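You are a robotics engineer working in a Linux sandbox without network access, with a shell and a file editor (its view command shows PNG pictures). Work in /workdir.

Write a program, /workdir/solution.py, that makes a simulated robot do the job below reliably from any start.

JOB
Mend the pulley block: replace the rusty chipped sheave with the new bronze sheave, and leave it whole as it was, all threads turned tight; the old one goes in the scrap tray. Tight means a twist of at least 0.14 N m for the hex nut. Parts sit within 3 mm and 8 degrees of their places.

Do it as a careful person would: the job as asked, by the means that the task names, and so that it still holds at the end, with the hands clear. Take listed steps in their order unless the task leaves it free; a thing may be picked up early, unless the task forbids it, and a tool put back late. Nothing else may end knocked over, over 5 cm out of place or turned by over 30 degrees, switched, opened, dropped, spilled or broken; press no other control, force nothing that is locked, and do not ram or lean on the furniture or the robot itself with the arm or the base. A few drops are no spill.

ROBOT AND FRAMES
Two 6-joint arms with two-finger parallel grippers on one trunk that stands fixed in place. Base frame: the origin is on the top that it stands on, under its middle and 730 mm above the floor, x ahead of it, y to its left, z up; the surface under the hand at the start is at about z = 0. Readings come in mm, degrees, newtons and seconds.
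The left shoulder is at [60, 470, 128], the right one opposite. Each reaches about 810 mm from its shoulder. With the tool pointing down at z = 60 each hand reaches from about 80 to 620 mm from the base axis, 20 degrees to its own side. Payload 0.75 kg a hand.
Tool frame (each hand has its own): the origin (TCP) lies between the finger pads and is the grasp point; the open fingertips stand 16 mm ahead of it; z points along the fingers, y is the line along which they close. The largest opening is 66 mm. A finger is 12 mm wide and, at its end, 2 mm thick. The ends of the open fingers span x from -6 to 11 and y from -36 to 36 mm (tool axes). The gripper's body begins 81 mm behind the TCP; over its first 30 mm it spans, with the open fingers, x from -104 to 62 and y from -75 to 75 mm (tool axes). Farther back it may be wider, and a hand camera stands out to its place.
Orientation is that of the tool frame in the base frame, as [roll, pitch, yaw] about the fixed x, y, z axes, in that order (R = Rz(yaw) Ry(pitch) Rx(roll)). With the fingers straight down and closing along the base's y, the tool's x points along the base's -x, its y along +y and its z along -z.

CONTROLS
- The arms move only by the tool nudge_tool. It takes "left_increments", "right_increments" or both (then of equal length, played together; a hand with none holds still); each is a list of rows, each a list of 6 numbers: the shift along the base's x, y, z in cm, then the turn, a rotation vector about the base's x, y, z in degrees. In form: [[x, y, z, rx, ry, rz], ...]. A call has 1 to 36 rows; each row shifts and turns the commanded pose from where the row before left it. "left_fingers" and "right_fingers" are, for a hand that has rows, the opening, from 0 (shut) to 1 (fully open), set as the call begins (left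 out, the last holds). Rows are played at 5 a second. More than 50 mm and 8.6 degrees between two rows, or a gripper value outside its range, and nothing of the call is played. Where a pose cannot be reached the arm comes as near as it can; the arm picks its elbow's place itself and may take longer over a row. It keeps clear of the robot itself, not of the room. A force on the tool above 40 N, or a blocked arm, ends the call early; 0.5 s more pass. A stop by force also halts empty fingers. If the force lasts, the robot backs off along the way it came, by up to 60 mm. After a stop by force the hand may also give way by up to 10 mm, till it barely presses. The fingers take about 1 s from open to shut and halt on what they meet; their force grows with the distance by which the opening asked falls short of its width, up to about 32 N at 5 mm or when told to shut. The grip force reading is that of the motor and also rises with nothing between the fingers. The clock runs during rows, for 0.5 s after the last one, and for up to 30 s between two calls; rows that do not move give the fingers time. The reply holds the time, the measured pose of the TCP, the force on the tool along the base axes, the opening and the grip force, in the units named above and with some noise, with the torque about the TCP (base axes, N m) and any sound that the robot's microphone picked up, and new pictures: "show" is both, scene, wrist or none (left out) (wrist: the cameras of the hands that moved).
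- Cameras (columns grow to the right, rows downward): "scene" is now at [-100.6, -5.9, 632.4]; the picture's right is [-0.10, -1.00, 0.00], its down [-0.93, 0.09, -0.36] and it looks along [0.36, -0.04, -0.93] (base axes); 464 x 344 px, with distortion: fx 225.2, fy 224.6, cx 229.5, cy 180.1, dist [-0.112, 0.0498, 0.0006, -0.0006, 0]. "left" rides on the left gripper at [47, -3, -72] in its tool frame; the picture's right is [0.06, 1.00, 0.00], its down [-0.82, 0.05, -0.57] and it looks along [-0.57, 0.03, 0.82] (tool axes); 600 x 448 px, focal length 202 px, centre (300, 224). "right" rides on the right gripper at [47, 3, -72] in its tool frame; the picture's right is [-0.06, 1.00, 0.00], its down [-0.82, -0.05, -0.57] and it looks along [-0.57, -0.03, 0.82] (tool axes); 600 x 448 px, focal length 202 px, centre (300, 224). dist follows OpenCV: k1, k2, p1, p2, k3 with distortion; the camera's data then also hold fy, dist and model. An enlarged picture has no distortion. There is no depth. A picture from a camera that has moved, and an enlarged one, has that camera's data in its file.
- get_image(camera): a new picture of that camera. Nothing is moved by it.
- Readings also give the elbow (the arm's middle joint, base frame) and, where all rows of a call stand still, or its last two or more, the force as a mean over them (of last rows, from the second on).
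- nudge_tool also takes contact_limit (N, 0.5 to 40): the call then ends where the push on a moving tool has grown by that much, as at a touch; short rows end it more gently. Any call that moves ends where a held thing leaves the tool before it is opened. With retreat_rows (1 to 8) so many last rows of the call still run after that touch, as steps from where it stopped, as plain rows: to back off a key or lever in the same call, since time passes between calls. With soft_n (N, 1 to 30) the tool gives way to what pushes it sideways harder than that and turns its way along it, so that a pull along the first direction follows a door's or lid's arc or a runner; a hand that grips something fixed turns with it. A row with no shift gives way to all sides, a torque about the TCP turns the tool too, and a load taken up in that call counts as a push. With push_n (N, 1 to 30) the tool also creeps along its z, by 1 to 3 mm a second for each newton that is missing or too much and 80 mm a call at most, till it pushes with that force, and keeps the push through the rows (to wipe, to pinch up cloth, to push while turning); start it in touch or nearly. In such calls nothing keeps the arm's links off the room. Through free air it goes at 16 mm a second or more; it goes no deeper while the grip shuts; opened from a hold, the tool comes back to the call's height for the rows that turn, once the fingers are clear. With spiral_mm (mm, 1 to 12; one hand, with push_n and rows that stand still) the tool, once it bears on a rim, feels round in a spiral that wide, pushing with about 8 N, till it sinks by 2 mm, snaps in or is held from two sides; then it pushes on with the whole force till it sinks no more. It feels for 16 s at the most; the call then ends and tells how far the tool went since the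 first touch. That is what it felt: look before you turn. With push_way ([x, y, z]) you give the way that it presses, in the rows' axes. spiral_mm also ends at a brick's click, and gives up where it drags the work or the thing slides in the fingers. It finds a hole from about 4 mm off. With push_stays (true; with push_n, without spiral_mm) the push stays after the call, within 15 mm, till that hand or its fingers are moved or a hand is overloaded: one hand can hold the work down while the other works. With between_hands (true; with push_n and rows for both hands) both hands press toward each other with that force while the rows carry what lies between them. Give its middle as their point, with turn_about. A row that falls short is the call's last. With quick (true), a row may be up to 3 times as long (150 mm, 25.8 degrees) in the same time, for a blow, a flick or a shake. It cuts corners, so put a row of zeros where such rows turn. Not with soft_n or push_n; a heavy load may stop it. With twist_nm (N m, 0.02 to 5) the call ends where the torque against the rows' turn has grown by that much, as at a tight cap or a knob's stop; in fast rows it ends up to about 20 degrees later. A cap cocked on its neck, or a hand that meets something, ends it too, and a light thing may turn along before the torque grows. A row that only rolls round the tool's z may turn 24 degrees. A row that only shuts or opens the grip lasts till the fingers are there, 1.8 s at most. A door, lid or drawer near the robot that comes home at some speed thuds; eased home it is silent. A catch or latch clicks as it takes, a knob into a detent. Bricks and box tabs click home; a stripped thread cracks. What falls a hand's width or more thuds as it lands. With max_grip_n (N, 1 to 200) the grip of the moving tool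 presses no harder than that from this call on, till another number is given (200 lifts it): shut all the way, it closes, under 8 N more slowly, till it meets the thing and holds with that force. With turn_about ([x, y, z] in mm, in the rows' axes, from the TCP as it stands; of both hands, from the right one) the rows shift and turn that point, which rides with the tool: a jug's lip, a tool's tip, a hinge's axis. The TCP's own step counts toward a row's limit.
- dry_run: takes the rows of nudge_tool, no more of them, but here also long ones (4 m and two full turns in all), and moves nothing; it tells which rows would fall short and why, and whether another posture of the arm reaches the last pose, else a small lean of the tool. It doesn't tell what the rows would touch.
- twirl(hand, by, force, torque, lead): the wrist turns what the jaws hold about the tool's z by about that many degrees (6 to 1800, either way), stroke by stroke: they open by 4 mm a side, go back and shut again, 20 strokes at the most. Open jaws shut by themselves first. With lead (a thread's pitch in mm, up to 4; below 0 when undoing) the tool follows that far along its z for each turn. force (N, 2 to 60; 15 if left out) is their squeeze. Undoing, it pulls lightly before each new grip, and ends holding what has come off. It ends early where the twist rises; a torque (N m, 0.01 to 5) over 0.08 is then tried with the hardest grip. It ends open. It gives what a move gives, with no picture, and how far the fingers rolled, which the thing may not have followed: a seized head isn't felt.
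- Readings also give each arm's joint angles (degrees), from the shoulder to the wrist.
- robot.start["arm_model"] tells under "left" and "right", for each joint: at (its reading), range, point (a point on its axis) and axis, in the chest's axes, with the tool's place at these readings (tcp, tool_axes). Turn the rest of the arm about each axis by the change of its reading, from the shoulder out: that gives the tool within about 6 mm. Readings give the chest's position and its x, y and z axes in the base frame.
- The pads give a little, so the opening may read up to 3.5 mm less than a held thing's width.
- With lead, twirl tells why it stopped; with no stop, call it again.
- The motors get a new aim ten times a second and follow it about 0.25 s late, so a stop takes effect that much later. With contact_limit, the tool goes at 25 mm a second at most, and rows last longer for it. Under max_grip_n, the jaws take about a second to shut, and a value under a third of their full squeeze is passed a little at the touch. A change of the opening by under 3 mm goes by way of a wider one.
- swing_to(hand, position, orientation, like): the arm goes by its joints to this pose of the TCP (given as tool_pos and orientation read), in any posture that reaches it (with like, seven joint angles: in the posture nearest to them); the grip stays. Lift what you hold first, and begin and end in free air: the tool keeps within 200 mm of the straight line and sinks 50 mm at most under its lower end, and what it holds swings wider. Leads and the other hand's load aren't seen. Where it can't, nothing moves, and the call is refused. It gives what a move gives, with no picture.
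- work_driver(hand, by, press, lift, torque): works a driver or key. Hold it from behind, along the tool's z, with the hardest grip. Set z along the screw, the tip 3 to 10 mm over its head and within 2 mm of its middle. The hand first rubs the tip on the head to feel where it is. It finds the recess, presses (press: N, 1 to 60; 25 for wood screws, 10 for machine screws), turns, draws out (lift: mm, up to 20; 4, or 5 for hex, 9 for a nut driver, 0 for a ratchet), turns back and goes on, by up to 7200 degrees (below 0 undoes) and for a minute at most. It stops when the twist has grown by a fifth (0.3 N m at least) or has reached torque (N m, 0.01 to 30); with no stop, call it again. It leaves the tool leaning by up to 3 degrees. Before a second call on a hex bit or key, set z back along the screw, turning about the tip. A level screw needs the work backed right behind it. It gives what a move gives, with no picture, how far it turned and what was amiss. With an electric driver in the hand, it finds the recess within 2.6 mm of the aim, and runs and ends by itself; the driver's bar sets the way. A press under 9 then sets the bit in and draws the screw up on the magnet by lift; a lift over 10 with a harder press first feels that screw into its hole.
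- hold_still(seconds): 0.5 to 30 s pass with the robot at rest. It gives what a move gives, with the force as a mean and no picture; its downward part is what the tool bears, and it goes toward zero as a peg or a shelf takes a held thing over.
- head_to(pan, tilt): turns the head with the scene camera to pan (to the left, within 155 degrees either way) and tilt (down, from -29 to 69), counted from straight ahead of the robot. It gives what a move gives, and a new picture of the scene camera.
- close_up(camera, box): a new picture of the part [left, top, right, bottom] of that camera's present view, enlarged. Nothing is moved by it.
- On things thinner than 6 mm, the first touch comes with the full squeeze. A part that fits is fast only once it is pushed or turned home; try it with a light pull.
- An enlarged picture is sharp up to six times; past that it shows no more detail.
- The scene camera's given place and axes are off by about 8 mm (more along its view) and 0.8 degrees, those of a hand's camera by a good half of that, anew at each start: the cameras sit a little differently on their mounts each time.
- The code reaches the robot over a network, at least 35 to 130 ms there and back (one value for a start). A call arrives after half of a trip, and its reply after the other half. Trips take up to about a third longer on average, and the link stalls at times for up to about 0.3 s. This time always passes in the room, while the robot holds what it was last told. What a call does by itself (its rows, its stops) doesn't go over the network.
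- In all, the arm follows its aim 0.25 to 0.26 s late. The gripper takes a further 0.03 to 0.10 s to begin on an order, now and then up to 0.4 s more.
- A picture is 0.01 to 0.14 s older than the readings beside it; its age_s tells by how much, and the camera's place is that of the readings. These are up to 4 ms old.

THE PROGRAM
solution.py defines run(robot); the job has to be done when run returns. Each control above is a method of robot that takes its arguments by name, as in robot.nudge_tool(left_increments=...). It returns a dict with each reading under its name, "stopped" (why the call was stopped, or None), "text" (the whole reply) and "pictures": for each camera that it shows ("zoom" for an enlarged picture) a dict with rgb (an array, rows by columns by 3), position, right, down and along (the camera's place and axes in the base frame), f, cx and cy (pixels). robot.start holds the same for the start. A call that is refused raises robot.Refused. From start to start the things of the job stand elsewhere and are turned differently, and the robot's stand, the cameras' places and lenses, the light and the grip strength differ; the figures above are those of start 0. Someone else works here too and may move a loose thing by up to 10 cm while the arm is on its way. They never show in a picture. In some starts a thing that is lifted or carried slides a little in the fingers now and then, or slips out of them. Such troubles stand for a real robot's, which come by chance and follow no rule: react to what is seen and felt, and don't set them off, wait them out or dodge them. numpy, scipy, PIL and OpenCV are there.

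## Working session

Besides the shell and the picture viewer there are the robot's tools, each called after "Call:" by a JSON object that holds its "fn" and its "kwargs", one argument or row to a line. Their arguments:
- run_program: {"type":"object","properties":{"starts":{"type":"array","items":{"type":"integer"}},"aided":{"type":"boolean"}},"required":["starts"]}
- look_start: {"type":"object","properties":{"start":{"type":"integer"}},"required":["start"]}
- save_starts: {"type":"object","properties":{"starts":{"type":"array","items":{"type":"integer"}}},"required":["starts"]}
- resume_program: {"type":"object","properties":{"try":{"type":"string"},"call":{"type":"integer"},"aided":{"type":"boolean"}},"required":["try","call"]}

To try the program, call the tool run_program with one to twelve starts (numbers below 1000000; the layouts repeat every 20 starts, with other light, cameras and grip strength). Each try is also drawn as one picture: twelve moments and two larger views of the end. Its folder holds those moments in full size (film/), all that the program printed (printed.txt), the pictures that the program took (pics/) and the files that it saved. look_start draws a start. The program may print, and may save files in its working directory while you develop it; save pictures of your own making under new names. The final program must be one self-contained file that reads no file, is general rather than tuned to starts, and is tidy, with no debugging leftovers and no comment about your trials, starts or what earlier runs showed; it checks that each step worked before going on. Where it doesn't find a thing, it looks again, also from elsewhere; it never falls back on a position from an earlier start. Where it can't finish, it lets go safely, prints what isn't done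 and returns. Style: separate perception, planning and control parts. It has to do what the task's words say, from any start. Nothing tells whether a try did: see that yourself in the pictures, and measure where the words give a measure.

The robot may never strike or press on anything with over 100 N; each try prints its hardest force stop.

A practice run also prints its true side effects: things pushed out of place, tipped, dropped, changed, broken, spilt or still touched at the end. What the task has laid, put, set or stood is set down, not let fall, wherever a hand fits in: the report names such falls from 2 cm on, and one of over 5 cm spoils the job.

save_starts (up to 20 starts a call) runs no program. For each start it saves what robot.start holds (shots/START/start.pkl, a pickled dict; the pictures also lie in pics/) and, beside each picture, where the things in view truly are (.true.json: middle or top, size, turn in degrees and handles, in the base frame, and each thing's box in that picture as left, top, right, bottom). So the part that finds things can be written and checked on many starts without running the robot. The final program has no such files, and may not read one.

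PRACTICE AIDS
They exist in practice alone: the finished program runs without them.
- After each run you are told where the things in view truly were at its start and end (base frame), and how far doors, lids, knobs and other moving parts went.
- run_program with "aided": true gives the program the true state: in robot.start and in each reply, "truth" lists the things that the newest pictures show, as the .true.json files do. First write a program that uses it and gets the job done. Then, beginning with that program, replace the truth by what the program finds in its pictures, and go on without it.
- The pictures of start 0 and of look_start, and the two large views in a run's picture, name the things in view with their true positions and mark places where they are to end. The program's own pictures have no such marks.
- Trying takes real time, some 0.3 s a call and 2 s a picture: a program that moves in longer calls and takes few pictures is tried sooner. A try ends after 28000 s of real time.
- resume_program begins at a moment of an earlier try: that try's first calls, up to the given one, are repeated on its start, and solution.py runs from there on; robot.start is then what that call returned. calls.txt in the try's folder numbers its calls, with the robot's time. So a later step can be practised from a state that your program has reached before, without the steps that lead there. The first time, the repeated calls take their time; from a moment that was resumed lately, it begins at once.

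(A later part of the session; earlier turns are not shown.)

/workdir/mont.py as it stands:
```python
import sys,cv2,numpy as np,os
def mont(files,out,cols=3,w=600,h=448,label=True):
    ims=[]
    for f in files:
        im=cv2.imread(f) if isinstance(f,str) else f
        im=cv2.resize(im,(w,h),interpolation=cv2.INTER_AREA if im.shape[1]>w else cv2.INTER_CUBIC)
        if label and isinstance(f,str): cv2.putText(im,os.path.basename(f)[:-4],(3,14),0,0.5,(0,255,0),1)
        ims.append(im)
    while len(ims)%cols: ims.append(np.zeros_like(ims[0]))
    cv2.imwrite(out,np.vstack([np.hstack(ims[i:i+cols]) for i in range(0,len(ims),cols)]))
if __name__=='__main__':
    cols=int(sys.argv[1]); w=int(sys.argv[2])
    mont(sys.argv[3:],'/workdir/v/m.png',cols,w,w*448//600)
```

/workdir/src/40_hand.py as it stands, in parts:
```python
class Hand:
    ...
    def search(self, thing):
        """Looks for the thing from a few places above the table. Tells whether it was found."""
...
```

Call:
{"fn": "run_program", "kwargs": {
  "starts": [14,20,28,10,21,22,23,24,25,26,27,29],
  "aided": true
}}

```text
start 14: the program ran to its end; ended at 745 s after 480 calls; force stops 0; side effects: none; picture: runs/018_start14/film.png
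truly, at the start (base frame, mm): hook block middle [178.0, -184.0, 26.0], turned -141.0 degrees; new bronze sheave middle [272.0, 158.0, 10.0], turned -124.0 degrees; upper cheek middle [213.0, -154.0, 35.0], turned -141.0 degrees; hex nut middle [249.0, -125.0, 44.0], turned -141.0 degrees; hex nut middle [177.0, -182.0, 44.0], turned -141.0 degrees; rusty chipped sheave middle [213.0, -154.0, 17.0], turned -141.0 degrees; scrap top [390.0, -168.0, 4.0], turned 155.0 degrees; scrap tray middle [390.0, -168.0, 13.0], turned 155.0 degrees; hank of rope middle [720.0, 330.0, 44.0], turned -78.0 degrees
truly, at the end (base frame, mm): hook block middle [179.0, -182.0, 26.0], turned -140.0 degrees; new bronze sheave middle [214.0, -151.0, 17.0], turned 164.0 degrees; upper cheek middle [214.0, -151.0, 34.0], turned -140.0 degrees; hex nut middle [250.0, -121.0, 44.0], turned 79.0 degrees; hex nut middle [179.0, -180.0, 44.0], turned 109.0 degrees; rusty chipped sheave middle [391.0, -168.0, 14.0], turned -159.0 degrees; scrap top [390.0, -168.0, 4.0], turned 155.0 degrees; scrap tray middle [390.0, -168.0, 13.0], turned 155.0 degrees; spanner middle [389.0, 34.0, 4.0], turned 31.0 degrees; pulley block leaflet middle [628.0, -127.0, 133.0], turned -95.0 degrees
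The pulley block is mended.

start 20: the program ran to its end; ended at 764 s after 535 calls; force stops 0; side effects: none; picture: runs/018_start20/film.png
truly, at the start (base frame, mm): hook block middle [125.0, 39.0, 26.0], turned -77.0 degrees; new bronze sheave middle [305.0, -16.0, 10.0], turned -66.0 degrees; upper cheek middle [112.0, 84.0, 35.0], turned -77.0 degrees; scrap top [190.0, -181.0, 4.0], turned -59.0 degrees; spanner middle [336.0, 217.0, 4.0], turned -6.0 degrees; pulley block leaflet middle [552.0, 92.0, 133.0], turned -89.0 degrees; scrap tray middle [190.0, -181.0, 13.0], turned -59.0 degrees; hank of rope middle [620.0, 480.0, 44.0], turned -78.0 degrees
truly, at the end (base frame, mm): hook block middle [123.0, 43.0, 26.0], turned -81.0 degrees; new bronze sheave middle [115.0, 89.0, 17.0], turned -92.0 degrees; upper cheek middle [114.0, 89.0, 35.0], turned -81.0 degrees; hex nut middle [107.0, 135.0, 44.0], turned -94.0 degrees; rusty chipped sheave middle [190.0, -184.0, 14.0], turned -104.0 degrees; scrap top [190.0, -181.0, 4.0], turned -59.0 degrees; spanner middle [336.0, 217.0, 4.0], turned -6.0 degrees; scrap tray middle [190.0, -181.0, 13.0], turned -59.0 degrees; hank of rope middle [620.0, 480.0, 44.0], turned -78.0 degrees; pulley block leaflet middle [552.0, 92.0, 133.0], turned -89.0 degrees
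While trying to screw the second nut tight: the second nut is not where it was.
While trying to screw the second nut tight: the second nut is not where it was.
The pulley block is mended.

start 28: the program ran to its end; ended at 843 s after 530 calls; force stops 0; side effects: none; picture: runs/018_start28/film.png
truly, at the start (base frame, mm): hook block middle [406.0, -119.0, 26.0], turned -99.0 degrees; new bronze sheave middle [301.0, 128.0, 10.0], turned -165.0 degrees; upper cheek middle [411.0, -73.0, 35.0], turned -99.0 degrees; hex nut middle [418.0, -27.0, 44.0], turned -99.0 degrees; hex nut middle [404.0, -118.0, 44.0], turned -99.0 degrees; rusty chipped sheave middle [411.0, -73.0, 17.0], turned -99.0 degrees; scrap top [184.0, -128.0, 4.0], turned -84.0 degrees; spanner middle [221.0, 39.0, 4.0], turned -5.0 degrees; scrap tray middle [184.0, -128.0, 13.0], turned -84.0 degrees; pulley block leaflet middle [631.0, -243.0, 133.0], turned -76.0 degrees
truly, at the end (base frame, mm): hook block middle [403.0, -117.0, 26.0], turned -103.0 degrees; new bronze sheave middle [412.0, -71.0, 17.0], turned -171.0 degrees; upper cheek middle [411.0, -72.0, 35.0], turned -104.0 degrees; hex nut middle [401.0, -116.0, 44.0], turned 177.0 degrees; rusty chipped sheave middle [182.0, -129.0, 14.0], turned -39.0 degrees; scrap top [184.0, -128.0, 4.0], turned -84.0 degrees; scrap tray middle [184.0, -128.0, 13.0], turned -84.0 degrees; pulley block leaflet middle [631.0, -243.0, 133.0], turned -76.0 degrees; spanner middle [221.0, 39.0, 4.0], turned -5.0 degrees
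The pulley block is mended.

start 10: the program ran to its end; ended at 704 s after 459 calls; force stops 0; side effects: none; picture: runs/018_start10/film.png
truly, at the start (base frame, mm): hook block middle [207.0, 92.0, 26.0], turned -92.0 degrees; new bronze sheave middle [316.0, 58.0, 10.0], turned -137.0 degrees; upper cheek middle [207.0, 138.0, 35.0], turned -92.0 degrees; hex nut middle [208.0, 184.0, 44.0], turned -92.0 degrees; hex nut middle [205.0, 92.0, 44.0], turned -92.0 degrees; scrap top [156.0, -143.0, 4.0], turned -78.0 degrees; spanner middle [356.0, 254.0, 4.0], turned -23.0 degrees; scrap tray middle [156.0, -143.0, 13.0], turned -78.0 degrees; hank of rope middle [670.0, 530.0, 44.0], turned -78.0 degrees; pulley block leaflet middle [616.0, 107.0, 133.0], turned -94.0 degrees
truly, at the end (base frame, mm): hook block middle [204.0, 90.0, 26.0], turned -94.0 degrees; upper cheek middle [205.0, 137.0, 35.0], turned -94.0 degrees; hex nut middle [208.0, 183.0, 44.0], turned 159.0 degrees; rusty chipped sheave middle [159.0, -141.0, 14.0], turned -70.0 degrees; scrap top [156.0, -143.0, 4.0], turned -78.0 degrees; spanner middle [356.0, 254.0, 4.0], turned -23.0 degrees; scrap tray middle [156.0, -143.0, 13.0], turned -78.0 degrees; hank of rope middle [670.0, 530.0, 44.0], turned -78.0 degrees; pulley block leaflet middle [616.0, 107.0, 133.0], turned -94.0 degrees
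The pulley block is mended.

start 21: the program ran to its end; ended at 777 s after 558 calls; force stops 0; side effects: none; picture: runs/018_start21/film.png
truly, at the start (base frame, mm): hook block middle [324.0, -54.0, 26.0], turned -117.0 degrees; new bronze sheave middle [199.0, 251.0, 10.0], turned 140.0 degrees; upper cheek middle [344.0, -12.0, 35.0], turned -117.0 degrees; hex nut middle [365.0, 29.0, 44.0], turned -117.0 degrees; hex nut middle [323.0, -53.0, 44.0], turned -117.0 degrees; rusty chipped sheave middle [344.0, -12.0, 17.0], turned -117.0 degrees; scrap top [115.0, -251.0, 4.0], turned -52.0 degrees; spanner middle [301.0, 147.0, 4.0], turned 0.0 degrees; scrap tray middle [115.0, -251.0, 13.0], turned -52.0 degrees; pulley block leaflet middle [610.0, -56.0, 133.0], turned -98.0 degrees
truly, at the end (base frame, mm): hook block middle [325.0, -54.0, 26.0], turned -118.0 degrees; new bronze sheave middle [345.0, -12.0, 17.0], turned 80.0 degrees; upper cheek middle [343.0, -243.0, 6.0], turned -118.0 degrees; hex nut middle [293.0, 72.0, 3.0], turned 120.0 degrees; hex nut middle [245.0, -22.0, 3.0], turned 127.0 degrees; rusty chipped sheave middle [114.0, -250.0, 14.0], turned -98.0 degrees; scrap top [115.0, -251.0, 4.0], turned -52.0 degrees; scrap tray middle [115.0, -251.0, 13.0], turned -52.0 degrees; spanner middle [301.0, 147.0, 4.0], turned 0.0 degrees; hank of rope middle [670.0, 380.0, 44.0], turned -78.0 degrees
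 cheek does not go on.
While trying to put on the upper cheek: the upper cheek does not go on.
While trying to put on the upper cheek: the upper cheek does not go on.
While trying to put on the upper cheek: the upper cheek does not go on.
While trying to put on the upper cheek: the upper cheek does not go on.
Not done: put on the upper cheek; screw the first nut tight; screw the second nut tight.

start 22: the program ran to its end; ended at 1161 s after 793 calls; force stops 0; side effects: none; picture: runs/018_start22/film.png
truly, at the start (base frame, mm): hook block middle [328.0, -68.0, 26.0], turned -128.0 degrees; new bronze sheave middle [106.0, 302.0, 10.0], turned -116.0 degrees; upper cheek middle [355.0, -30.0, 35.0], turned -128.0 degrees; hex nut middle [383.0, 7.0, 44.0], turned -128.0 degrees; hex nut middle [326.0, -66.0, 44.0], turned -128.0 degrees; rusty chipped sheave middle [355.0, -30.0, 17.0], turned -128.0 degrees; scrap top [211.0, -272.0, 4.0], turned -104.0 degrees; spanner middle [261.0, 132.0, 4.0], turned 35.0 degrees; scrap tray middle [211.0, -272.0, 13.0], turned -104.0 degrees; pulley block leaflet middle [611.0, -107.0, 133.0], turned -108.0 degrees
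truly, at the end (base frame, mm): hook block middle [325.0, -68.0, 26.0], turned -130.0 degrees; upper cheek middle [354.0, -31.0, 35.0], turned -130.0 degrees; hex nut middle [383.0, 4.0, 44.0], turned 126.0 degrees; hex nut middle [324.0, -67.0, 44.0], turned -176.0 degrees; rusty chipped sheave middle [210.0, -273.0, 14.0], turned -149.0 degrees; scrap top [211.0, -272.0, 4.0], turned -104.0 degrees; scrap tray middle [211.0, -272.0, 13.0], turned -104.0 degrees; spanner middle [261.0, 132.0, 4.0], turned 35.0 degrees; hank of rope middle [670.0, 380.0, 44.0], turned -78.0 degrees; pulley block leaflet middle [611.0, -107.0, 133.0], turned -108.0 degrees
While trying to put on the bronze sheave: the bronze sheave is not where it was.
While trying to put on the upper cheek: the upper cheek does not go on.
While trying to put on the upper cheek: the upper cheek does not go on.
While trying to put on the upper cheek: the upper cheek does not go on.
The pulley block is mended.

start 23: the program ran to its end; ended at 729 s after 460 calls; force stops 0; side effects: none; picture: runs/018_start23/film.png
truly, at the start (base frame, mm): hook block middle [218.0, -82.0, 26.0], turned -92.0 degrees; new bronze sheave middle [270.0, 229.0, 10.0], turned -125.0 degrees; upper cheek middle [218.0, -35.0, 35.0], turned -92.0 degrees; rusty chipped sheave middle [218.0, -35.0, 17.0], turned -92.0 degrees; scrap top [355.0, -228.0, 4.0], turned -82.0 degrees; scrap tray middle [355.0, -228.0, 13.0], turned -82.0 degrees; spanner middle [340.0, 72.0, 4.0], turned 5.0 degrees; pulley block leaflet middle [576.0, -108.0, 133.0], turned -81.0 degrees
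truly, at the end (base frame, mm): hook block middle [216.0, -87.0, 26.0], turned -96.0 degrees; new bronze sheave middle [219.0, -40.0, 17.0], turned -161.0 degrees; upper cheek middle [218.0, -40.0, 34.0], turned -96.0 degrees; hex nut middle [214.0, -86.0, 44.0], turned -114.0 degrees; rusty chipped sheave middle [355.0, -227.0, 14.0], turned -127.0 degrees; scrap top [355.0, -228.0, 4.0], turned -82.0 degrees; scrap tray middle [355.0, -228.0, 13.0], turned -82.0 degrees; spanner middle [340.0, 72.0, 4.0], turned 5.0 degrees; pulley block leaflet middle [576.0, -108.0, 133.0], turned -81.0 degrees; hank of rope middle [670.0, 380.0, 44.0], turned -78.0 degrees
The pulley block is mended.

start 24: the program ran to its end; ended at 754 s after 490 calls; force stops 0; side effects: none; picture: runs/018_start24/film.png
truly, at the start (base frame, mm): hook block middle [223.0, -68.0, 26.0], turned -54.0 degrees; new bronze sheave middle [196.0, 257.0, 10.0], turned -131.0 degrees; upper cheek middle [195.0, -31.0, 35.0], turned -54.0 degrees; scrap top [194.0, -282.0, 4.0], turned -74.0 degrees; pulley block leaflet middle [489.0, 10.0, 133.0], turned -92.0 degrees; spanner middle [262.0, 127.0, 4.0], turned 7.0 degrees; scrap tray middle [194.0, -282.0, 13.0], turned -74.0 degrees
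truly, at the end (base frame, mm): hook block middle [224.0, -67.0, 26.0], turned -61.0 degrees; new bronze sheave middle [199.0, -28.0, 17.0], turned -132.0 degrees; upper cheek middle [200.0, -27.0, 35.0], turned -60.0 degrees; hex nut middle [177.0, 13.0, 44.0], turned -79.0 degrees; rusty chipped sheave middle [195.0, -282.0, 14.0], turned -114.0 degrees; scrap top [194.0, -282.0, 4.0], turned -74.0 degrees; scrap tray middle [194.0, -282.0, 13.0], turned -74.0 degrees; spanner middle [262.0, 127.0, 4.0], turned 7.0 degrees; hank of rope middle [670.0, 380.0, 44.0], turned -78.0 degrees; pulley block leaflet middle [489.0, 10.0, 133.0], turned -92.0 degrees
While trying to screw the second nut tight: the second nut is not where it was.
The pulley block is mended.

start 25: the program ran to its end; ended at 82 s after 61 calls; force stops 0; side effects: none; picture: runs/018_start25/film.png
truly, at the start (base frame, mm): hook block middle [173.0, 77.0, 26.0], turned -87.0 degrees; new bronze sheave middle [320.0, 94.0, 10.0], turned 106.0 degrees; upper cheek middle [169.0, 123.0, 35.0], turned -87.0 degrees; rusty chipped sheave middle [169.0, 123.0, 17.0], turned -87.0 degrees; scrap top [339.0, -123.0, 4.0], turned -124.0 degrees; scrap tray middle [339.0, -123.0, 13.0], turned -124.0 degrees; spanner middle [315.0, 274.0, 4.0], turned -4.0 degrees; pulley block leaflet middle [671.0, 131.0, 133.0], turned -98.0 degrees
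truly, at the end (base frame, mm): hook block middle [173.0, 77.0, 26.0], turned -87.0 degrees; new bronze sheave middle [320.0, 94.0, 10.0], turned 106.0 degrees; upper cheek middle [169.0, 123.0, 35.0], turned -87.0 degrees; hex nut middle [171.0, 77.0, 44.0], turned -87.0 degrees; rusty chipped sheave middle [169.0, 123.0, 17.0], turned -87.0 degrees; scrap top [339.0, -123.0, 4.0], turned -124.0 degrees; spanner middle [315.0, 274.0, 4.0], turned -4.0 degrees; scrap tray middle [339.0, -123.0, 13.0], turned -124.0 degrees
n its stud.
While trying to take off the first nut: the first nut is not seen on its stud.
While trying to take off the first nut: the first nut is not seen on its stud.
Not done: take off the first nut; take off the second nut; take off the upper cheek; put the rusty sheave in the scrap tray; put on the bronze sheave; put on the upper cheek; screw the first nut tight; screw the second nut tight.

start 26: the program ran to its end; ended at 826 s after 592 calls; force stops 0; side effects: none; picture: runs/018_start26/film.png
truly, at the start (base frame, mm): hook block middle [253.0, 7.0, 26.0], turned -148.0 degrees; new bronze sheave middle [187.0, 282.0, 10.0], turned -28.0 degrees; upper cheek middle [292.0, 33.0, 35.0], turned -148.0 degrees; hex nut middle [331.0, 58.0, 44.0], turned -148.0 degrees; hex nut middle [253.0, 9.0, 44.0], turned -148.0 degrees; rusty chipped sheave middle [292.0, 33.0, 17.0], turned -148.0 degrees; scrap top [289.0, -268.0, 4.0], turned -105.0 degrees; spanner middle [257.0, 145.0, 4.0], turned 9.0 degrees; scrap tray middle [289.0, -268.0, 13.0], turned -105.0 degrees; pulley block leaflet middle [608.0, -13.0, 133.0], turned -99.0 degrees
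truly, at the end (base frame, mm): hook block middle [253.0, 5.0, 26.0], turned -147.0 degrees; new bronze sheave middle [291.0, 32.0, 17.0], turned -113.0 degrees; upper cheek middle [117.0, 197.0, 6.0], turned -147.0 degrees; hex nut middle [390.0, 131.0, 3.0], turned 69.0 degrees; rusty chipped sheave middle [294.0, -270.0, 14.0], turned -150.0 degrees; scrap top [289.0, -268.0, 4.0], turned -105.0 degrees; scrap tray middle [289.0, -268.0, 13.0], turned -105.0 degrees; spanner middle [257.0, 145.0, 4.0], turned 9.0 degrees
 cheek does not go on.
While trying to put on the upper cheek: the upper cheek does not go on.
While trying to put on the upper cheek: the upper cheek does not go on.
While trying to put on the upper cheek: the upper cheek does not go on.
While trying to put on the upper cheek: the upper cheek does not go on.
Not done: put on the upper cheek; screw the first nut tight; screw the second nut tight.

start 27: the program ran to its end; ended at 742 s after 487 calls; force stops 0; side effects: none; picture: runs/018_start27/film.png
truly, at the start (base frame, mm): hook block middle [383.0, 5.0, 26.0], turned -57.0 degrees; new bronze sheave middle [244.0, 368.0, 10.0], turned 128.0 degrees; upper cheek middle [356.0, 43.0, 35.0], turned -57.0 degrees; hex nut middle [331.0, 82.0, 44.0], turned -57.0 degrees; hex nut middle [381.0, 5.0, 44.0], turned -57.0 degrees; rusty chipped sheave middle [356.0, 43.0, 17.0], turned -57.0 degrees; scrap top [239.0, -224.0, 4.0], turned -98.0 degrees; spanner middle [303.0, 234.0, 4.0], turned 38.0 degrees; scrap tray middle [239.0, -224.0, 13.0], turned -98.0 degrees; pulley block leaflet middle [650.0, 102.0, 133.0], turned -86.0 degrees
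truly, at the end (base frame, mm): hook block middle [378.0, 9.0, 26.0], turned -60.0 degrees; new bronze sheave middle [353.0, 48.0, 17.0], turned 97.0 degrees; upper cheek middle [353.0, 49.0, 34.0], turned -60.0 degrees; hex nut middle [330.0, 88.0, 44.0], turned -111.0 degrees; hex nut middle [376.0, 8.0, 44.0], turned -78.0 degrees; rusty chipped sheave middle [240.0, -223.0, 14.0], turned -112.0 degrees; scrap top [239.0, -224.0, 4.0], turned -98.0 degrees; spanner middle [303.0, 234.0, 4.0], turned 38.0 degrees; scrap tray middle [239.0, -224.0, 13.0], turned -98.0 degrees
The pulley block is mended.

start 29: the program ran to its end; ended at 740 s after 483 calls; force stops 0; side effects: none; picture: runs/018_start29/film.png
truly, at the start (base frame, mm): hook block middle [302.0, -101.0, 26.0], turned -72.0 degrees; new bronze sheave middle [110.0, 154.0, 10.0], turned -43.0 degrees; upper cheek middle [286.0, -57.0, 35.0], turned -72.0 degrees; hex nut middle [272.0, -13.0, 44.0], turned -72.0 degrees; hex nut middle [300.0, -101.0, 44.0], turned -72.0 degrees; rusty chipped sheave middle [286.0, -57.0, 17.0], turned -72.0 degrees; scrap top [242.0, -312.0, 4.0], turned -82.0 degrees; spanner middle [258.0, 67.0, 4.0], turned -6.0 degrees; pulley block leaflet middle [582.0, -132.0, 133.0], turned -75.0 degrees; scrap tray middle [242.0, -312.0, 13.0], turned -82.0 degrees
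truly, at the end (base frame, mm): hook block middle [293.0, -105.0, 26.0], turned -78.0 degrees; new bronze sheave middle [282.0, -60.0, 17.0], turned -9.0 degrees; upper cheek middle [282.0, -60.0, 34.0], turned -78.0 degrees; hex nut middle [273.0, -15.0, 44.0], turned 168.0 degrees; hex nut middle [291.0, -105.0, 44.0], turned -160.0 degrees; rusty chipped sheave middle [241.0, -311.0, 14.0], turned -126.0 degrees; scrap top [242.0, -312.0, 4.0], turned -82.0 degrees; scrap tray middle [242.0, -312.0, 13.0], turned -82.0 degrees; pulley block leaflet middle [582.0, -132.0, 133.0], turned -75.0 degrees; hank of rope middle [670.0, 330.0, 44.0], turned -78.0 degrees; spanner middle [258.0, 67.0, 4.0], turned -6.0 degrees
The pulley block is mended.
```

```bash
cd /workdir; for r in 21 26; do echo == $r; grep -v -E '^goal' runs/018_start$r/out.txt | cut -c1-170 | awk '/STEP put on the upper/{f=1} f' | sed -n '14,62p' | grep -v 'fit stud'; done
```

```text
== 21
   [239] r trim err [-0.7  0.4  0.1] [-0.3  0.2 -0.1] dq [ 0.06  0.01 -0.21  0.06  0.29 -0.03] sag [ 0.1 -0.  -0.  -0.2  0.1  0.1]
   [241] r move to [166.1  21.1  62.8] err [ 0.1 -0.5 -1.4] [-0.1 -0.1  0.1] F [ 1.5  4.3 -3.9] w 23.8 
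   [242] fit cheek_outline n=268 share=0.91
   [242] fit cheek_outline n=268 share=0.91
   [242] fit cheek_outline n=270 share=0.92
   [242] grip upper cheek [ 2.8  0.  22.9] lean [ 0.4 -0.1] changed [-0.1  0.   0.1] [ 0.  -0.1 -0. ]
   [243] r move to [296.2  44.9  86.4] err [-0.3  0.4  4.7] [ 0.2 -0.3  0.1] F [-2.9 -9.9 -5.6] w 23.8 
   [244] fit cheek_outline n=260 share=0.88
   [244] fit cheek_outline n=260 share=0.88
   [244] fit cheek_outline n=262 share=0.89
   [244] grip upper cheek [ 2.9  0.  22.9] lean [ 0.4 -0.1] changed [ 0.1 -0.  -0. ] [-0.  -0.   0.2]
   [245] fit block_with_sheave_outline n=139 share=0.89
   [245] look pulley block at [340.3 -10.7] 57.5 moved [-2.6 -2.6] -4.6 tool z 90.7 tilt 0.5
   [246] r move to [341.9  -8.   86.7] err [-0.4  0.1 -4.1] [-0.1  0.1  0.1] F [ 3.6  7.1 -1.8] w 23.8 
   [247] r move to [342.1  -7.7  78.2] err [-0.1  0.2 -1.1] [-0.2  0.1  0.1] F [ 5.1  8.2 -2.2] w 23.8 
entered 0.04001534142413732
   [250] r move to [342.2  -7.6  86.7] err [-0.1  0.4 -2.1] [-0.2  0.1  0.1] F [ 7.1 12.8 -1.4] w 23.8 
   [251] r move to [409.4 -24.7  86.7] err [-0.2 -0.6  3.3] [ 0.  -0.1 -0. ] F [-2.1 -4.  -4.6] w 23.8 
   [252] fit cheek_outline n=241 share=0.81
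   [252] fit cheek_outline n=241 share=0.81
   [252] fit cheek_outline n=244 share=0.82
   [252] grip upper cheek [ 2.8  0.  23. ] lean [ 0.6 -0.3] changed [-0.1  0.   0.1] [-0.1 -0.3 -0.1]
   [253] fit block_with_sheave_outline n=141 share=0.93
   [253] look pulley block at [347.3  -0.9] 57.4 moved [7.  9.7] -0.1 tool z 90.1 tilt 0.5
   [254] r move to [348.9   1.7  86.7] err [-0.6  1.2 -4.5] [-0.2  0.1  0.1] F [ 7.1 11.7 -1.2] w 23.8 
   [255] r move to [349.1   2.   78.2] err [-0.6 -0.5 -1.5] [-0.2  0.1  0. ] F [-0.2 -0.1 -4.6] w 23.8 
   [257] r trim err [-0.5 -0.3  0.2] [-0.1  0.   0. ] dq [ 0.   -0.   -0.12 -0.    0.09 -0.  ] sag [-0.  -0.2  0.1 -0.  -0.1  0.1]
   [259] r trim err [ 0.5  0.9 -0.2] [ 0.3 -0.3  0. ] dq [-0.   -0.    0.04 -0.07 -0.48  0.02] sag [-0.  -0.2  0.1  0.   0.1  0.1]
   [261] r trim err [-0.1  0.2  0.6] [ 0.1 -0.1  0. ] dq [-0.   -0.02 -0.08  0.06  0.35 -0.02] sag [-0.  -0.2  0.2 -0.   0.1  0.1]
== 26
   [252] l move to [341.4 238.5  62.7] err [ 0.3 -0.9 -1.9] [ 0.  -0.2  0.1] F [ 2.4 -0.7 -5.4] w 23.8 
   [253] fit cheek_outline n=246 share=0.89
   [253] fit cheek_outline n=246 share=0.89
   [253] fit cheek_outline n=245 share=0.89
   [253] grip upper cheek [ 2.1  0.  22.6] lean [0.2 0.1] changed [ 0.   0.  -0.1] [-0.1  0.   0.2]
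   [254] l move to [286.9  85.5  86.5] err [ 1.3  0.1 -0.6] [-0.   0.1 -0. ] F [-2.5  2.9 -5.4] w 23.8 
   [255] fit cheek_outline n=239 share=0.87
   [255] fit cheek_outline n=239 share=0.87
   [255] fit cheek_outline n=238 share=0.86
   [255] grip upper cheek [ 2.1  0.  22.6] lean [0.3 0.2] changed [-0. -0. -0.] [ 0.1 -0.1  0. ]
   [256] fit block_with_sheave_outline n=122 share=0.92
   [256] look pulley block at [300.1  13.3] 29.6 moved [-1.8 -3.6] -2.6 tool z 85.0 tilt 0.2
   [257] l move to [302.   14.3  86.4] err [ 1.  -0.4  1. ] [-0.2 -0.1  0. ] F [-0.6  0.1 -5.1] w 23.8 
   [258] l move to [302.2  14.   77.9] err [ 0.4  0.8 -1.3] [ 0.3 -0.1  0.1] F [-1.3  3.3 -5.2] w 23.8 
   [260] l trim err [ 0.6 -0.5 -0.3] [-0.2 -0.2  0. ] dq [ 0.02 -0.01  0.01  0.09 -0.39  0.04] sag [ 0.  -0.1  0.2  0.  -0.   0.3]
   [262] l trim err [ 0.1 -0.1 -0.1] [-0.1 -0.1  0. ] dq [ 0.   -0.01 -0.02  0.06  0.2   0.  ] sag [ 0.  -0.1  0.2  0.  -0.   0.3]
entered -0.21007444541849907
   [265] l move to [302.2  13.9  86.4] err [-0.8 -0.7  0.4] [ 0.1  0.1 -0. ] F [-0.1  0.8 -5.3] w 23.8 
   [266] l move to [288.2  82.5  86.5] err [-0.3  0.7 -2.3] [ 0.1  0.2 -0.3] F [ 5.1 -5.7 -3.5] w 23.8 
   [267] fit cheek_outline n=238 share=0.87
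   [267] fit cheek_outline n=238 share=0.87
   [267] fit cheek_outline n=238 share=0.87
   [267] grip upper cheek [ 2.1 -0.  22.7] lean [0.4 0.2] changed [-0.1 -0.   0.1] [ 0.1 -0.1 -0.1]
   [268] fit block_with_sheave_outline n=126 share=0.93
   [268] look pulley block at [300.3  12.9] 29.7 moved [ 0.2 -0.4] 0.0 tool z 84.0 tilt 0.6
   [269] l move to [302.2  14.   86.5] err [-0.4  0.4  1.8] [-0.1 -0.   0.1] F [-2.7  5.3 -6.1] w 23.8 
   [270] l move to [302.4  13.7  78. ] err [-0.3 -0.2 -0.9] [0.3 0.2 0.1] F [-2.2  2.6 -5.8] w 23.8 
entered 0.3519696797665759
   [273] l move to [302.   13.5  86.5] err [-0.2 -0.6  1.6] [-0.1 -0.  -0. ] F [ 1.1  1.  -4.9] w 23.8 
   [274] l move to [288.5  82.1  86.6] err [-1.6 -1.1 -1.1] [-0.1 -0.1 -0.1] F [ 2.2 -4.2 -2.4] w 23.8 
   [275] fit cheek_outline n=243 share=0.89
   [275] fit cheek_outline n=243 share=0.89
   [275] fit cheek_outline n=238 share=0.87
```

```bash
cd /workdir && grep -v -E '^goal' runs/018_start25/out.txt | cut -c1-170 | sed -n '1,32p'; ls runs/018_start25/fit_01*
```

```text
   [0] fit <lambda> n=146 share=1.00
   [0] fit <lambda> n=141 share=0.97
   [3] l move to [300. 390. 220.] err [ 0.  -0.3  0.9] [ 0.  -0.3 -0.1] F [ 4.3 -1.6  1.5] w 66.0 
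   [4] r move to [ 300. -390.  220.] err [-1.5  0.1  1.1] [ 0.2 -0.3  0.1] F [0.5 1.5 1.4] w 66.0 
STEP take off the first nut 7.4
   [6] fit closed_block_outline n=333 share=0.94
   [6] survey [('pulley block', (172.0, 114.0, -88))] missing []
   [8] l move to [173.6  68.1  88. ] err [0.3 1.2 1.5] [-0.2 -0.   0.1] F [-0.6  4.6 -2.1] w 66.0 
   [9] fit <lambda> n=142 share=0.97
   [10] fit closed_block_outline n=162 share=0.78
   [10] look pulley block at [179.  126.6] -88.2 moved [ 7.3 12.5] -0.5 tool z 100.0 tilt 3.1
   [11] l move to [173.2  68.1  73.1] err [-0.3 -0.6  0.3] [ 0.  -0.1 -0.1] F [ 0.5 -3.4  1.6] w 32.0 
   [12] fit closed_block_outline n=90 share=0.58
   [12] look pulley block at [167.1 114.6] -86.9 moved [-4.6  0.5] 1.3 tool z 74.0 tilt 0.3
   [13] fit nut_outline n=28 share=0.37
While trying to take off the first nut: the first nut is not seen on its stud.
   [16] l move to [172.2  69.9  80. ] err [-0.3  1.1 -1.2] [0.3 0.2 0. ] F [-0.3  1.2 -1.9] w 43.9 
   [17] l move to [300. 390. 220.] err [-0.6  0.2 -0.6] [ 0.1  0.3 -0.1] F [-1.8  0.1 -3.3] w 43.9 
STEP take off the first nut 26.0
   [19] fit closed_block_outline n=333 share=0.94
   [19] survey [('pulley block', (172.0, 114.0, -88))] missing []
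   [20] l move to [173.6  68.   88. ] err [0.3 0.3 0.7] [-0.2 -0.1  0.1] F [-1.5  1.4 -1.7] w 66.0 
   [21] fit closed_block_outline n=157 share=0.67
   [21] look pulley block at [168.3 114.4] -86.6 moved [-3.5  0.4] 1.0 tool z 89.0 tilt 0.2
   [22] l move to [174.4  68.1  73.1] err [-0.1 -0.2 -0.1] [ 0.  -0.1  0.1] F [ 2.2 -4.5  0.8] w 32.0 
   [23] fit closed_block_outline n=88 share=0.56
   [23] look pulley block at [170.7 114.2] -86.6 moved [-1.   0.2] 0.1 tool z 72.7 tilt 0.1
   [24] fit nut_outline n=34 share=0.45
While trying to take off the first nut: the first nut is not seen on its stud.
   [27] l move to [174.3  67.7  80. ] err [-0.7  0.7 -1.4] [0.1 0.2 0.1] F [-0.4  1.2 -2.7] w 43.9 
   [28] l move to [300. 390. 220.] err [-0.5  0.6 -0.7] [ 0.1  0.3 -0.1] F [ 1.7 -0.7  0. ] w 43.9 
STEP take off the first nut 40.0
runs/018_start25/fit_010_005.jpg
runs/018_start25/fit_012_006.jpg
runs/018_start25/fit_013_007.jpg
runs/018_start25/fit_019_008.jpg
```

```bash
cd /workdir && python3 mont.py 3 520 runs/018_start25/fit_010_005.jpg runs/018_start25/fit_012_006.jpg runs/018_start25/fit_021_*.jpg runs/018_start21/fit_245_*.jpg $(ls runs/018_start21/fit_248_*.jpg | head -1) $(ls runs/018_start21/fit_256_*.jpg | head -1); grep -E '\[(248|256|258|260)\] fit' runs/018_start21/out.txt; grep -E '\[(259|261|263|271)\] fit' runs/018_start26/out.txt
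```

```text
   [248] fit stud_outline n=32 share=0.50
   [248] fit stud_outline n=29 share=0.45
   [248] fit stud_outline n=33 share=0.52
   [248] fit stud_outline n=33 share=0.52
   [256] fit stud_outline n=30 share=0.47
   [256] fit stud_outline n=27 share=0.42
   [256] fit stud_outline n=30 share=0.47
   [256] fit stud_outline n=28 share=0.44
   [258] fit stud_outline n=31 share=0.48
   [258] fit stud_outline n=30 share=0.47
   [258] fit stud_outline n=30 share=0.47
   [258] fit stud_outline n=24 share=0.38
   [260] fit stud_outline n=29 share=0.45
   [260] fit stud_outline n=32 share=0.50
   [260] fit stud_outline n=28 share=0.44
   [260] fit stud_outline n=24 share=0.38
   [259] fit stud_outline n=24 share=0.38
   [259] fit stud_outline n=26 share=0.41
   [259] fit stud_outline n=28 share=0.44
   [259] fit stud_outline n=23 share=0.36
   [261] fit stud_outline n=34 share=0.53
   [261] fit stud_outline n=29 share=0.45
   [261] fit stud_outline n=27 share=0.42
   [261] fit stud_outline n=28 share=0.44
   [263] fit stud_outline n=32 share=0.50
   [263] fit stud_outline n=28 share=0.44
   [263] fit stud_outline n=30 share=0.47
   [263] fit stud_outline n=26 share=0.41
   [271] fit stud_outline n=31 share=0.48
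   [271] fit stud_outline n=31 share=0.48
   [271] fit stud_outline n=26 share=0.41
   [271] fit stud_outline n=30 share=0.47
```

View /workdir/v/m.png

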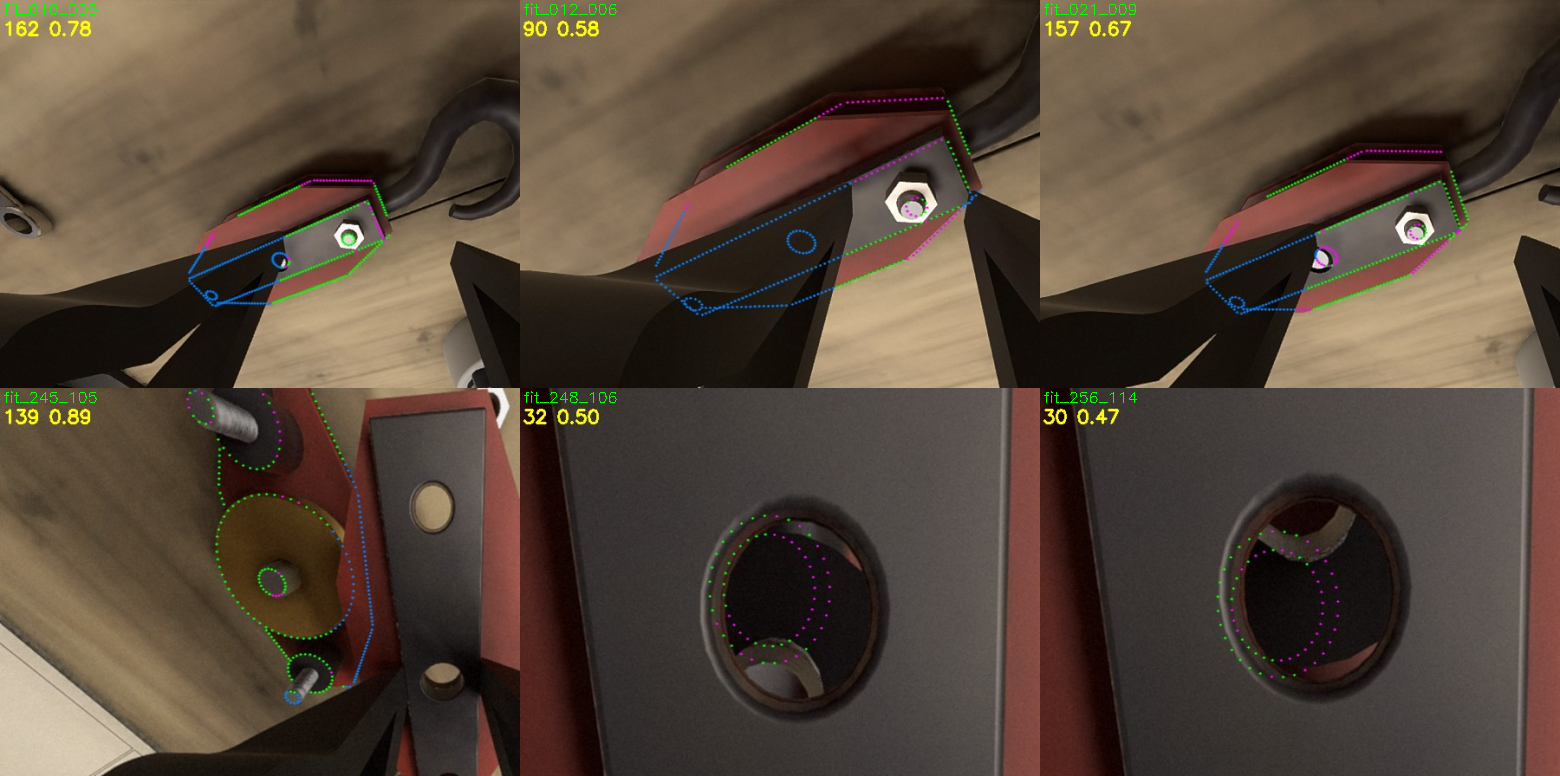

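```bash
cd /workdir && cat dev/rl.py | head -30; python3 - <<'EOF'
import sys,glob,re,json; sys.path.insert(0,'dev')
import numpy as np
for d in sorted(glob.glob('runs/01[68]*')):
    if not glob.glob(d+'/log.jsonl'): continue
    L=[json.loads(l) for l in open(d+'/log.jsonl')]
    tr=None; R={}; last=None; side=None
    for e in L:
        if 'clock' in e['r']: last=e['r']
        for s in 'left','right':
            if s+'_increments' in e['kw']: side=s
        t=e['r'].get('truth')
        if t:
            items=t if isinstance(t,list) else sum(t.values(),[])
            for i in items:
                if i.get('name')=='hook block': tr=i
        R[e['n']]=(last,side,tr)
    out={'left':[],'right':[]}
    for l in open(d+'/out.txt'):
        m=re.search(r'\[(\d+)\] look pulley block at \[.*?\] (\S+) moved',l)
        if m:
            r,s,tr=R[int(m[1])]
            key=[k for k in tr if 'turn' in k or 'yaw' in k][0]
            out[s].append((r[s+'_joint angles'][6],(float(m[2])-tr[key]+90)%180-90))
    txt=d.split('/')[1]
    for s in out:
        a=np.array(out[s])
        if len(a):
            txt+=f' | {s[0]} '+' '.join(f"{np.median(a[k,1]):5.1f}" if k.any() else '    -' for k in [(a[:,0]>=lo)&(a[:,0]<lo+60) for lo in range(-180,180,60)])
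    print(txt)
EOF
```

```text
import json,numpy as np,cv2,glob,os
def load(run):
    f=glob.glob(f'/workdir/runs/{run}/**/log.jsonl',recursive=True)[0]
    return [json.loads(l) for l in open(f)]
def pic(run,n,name='zoom'):
    b=f'/workdir/runs/{run}/pics/{n:03d}_{name}'
    d=json.load(open(b+'.json'))
    d={k:(np.array(v) if isinstance(v,list) else v) for k,v in d.items()}
    d['rgb']=cv2.imread(b+'.png')[:,:,::-1].copy()
    return d
016_start10 | l  -0.5   0.3  -0.4   1.2   0.9   1.0
016_start13 | l     -     -     -   1.0     -     - | r   1.8   1.4   1.5   1.3   1.3   1.7
016_start14 | r     -     -     -   2.4   2.0   2.2
016_start15 | l   0.4     -   0.2   0.3  -0.1  -0.1 | r   5.9   5.8   5.8     -   5.8   5.7
016_start16 | l  -1.5  -1.6  -1.5  -1.7  -1.5  -1.8
016_start17 | l     -     -  -0.5     -     -     - | r     -     -  -5.3     -  -5.5  -5.1
016_start18 | l   1.8   1.6   1.5   1.5   1.2   1.3 | r   2.3   2.3   2.1     -   2.0   2.4
016_start19 | l  -0.9  -0.1     -  -0.4  -0.8  -0.6 | r   1.9   2.3   2.6   2.4   1.6   2.5
016_start20 | l   2.9   2.8   3.0   2.5   2.7   2.7 | r     -     -   2.8     -     -     -
016_start28 | r     -     -     -     -   2.1   2.0
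018_start10 | l   0.5   0.9   0.3   0.7   1.0   1.8
018_start14 | r   1.6   2.3   2.1   1.8   1.8   2.1
018_start20 | l   3.2   3.3   3.1   2.7   2.4   2.2 | r     -     -   3.5     -     -     -
018_start21 | l  -2.9  -2.9  -3.0     -     -     - | r     -     -  -4.6  -4.5     -  -5.1
018_start22 | l   1.7   1.5     -   1.7   1.2   1.0 | r   1.8   2.2   2.1   2.9     -   2.6
018_start23 | l  -0.3  -0.7  -0.6   0.6  -0.4  -0.1 | r  -3.8  -3.1  -2.2     -  -2.4  -1.9
018_start24 | l  -2.0     -     -  -1.7  -2.0  -1.5 | r   1.8   1.6   2.2     -     -   2.2
018_start25 | l   0.5     -     -     -     -     -
018_start26 | l  -3.1  -3.8     -     -  -3.4     - | r     -     -     -   2.1     -     -
018_start27 | l  -1.4     -  -1.0  -1.3  -1.1  -1.2 | r     -     -     -     -  -2.7  -2.4
018_start28 | r   0.4   1.3   0.9     -   1.5   1.4
018_start29 | r  -1.5  -1.6  -1.2     -  -1.1  -0.9
```

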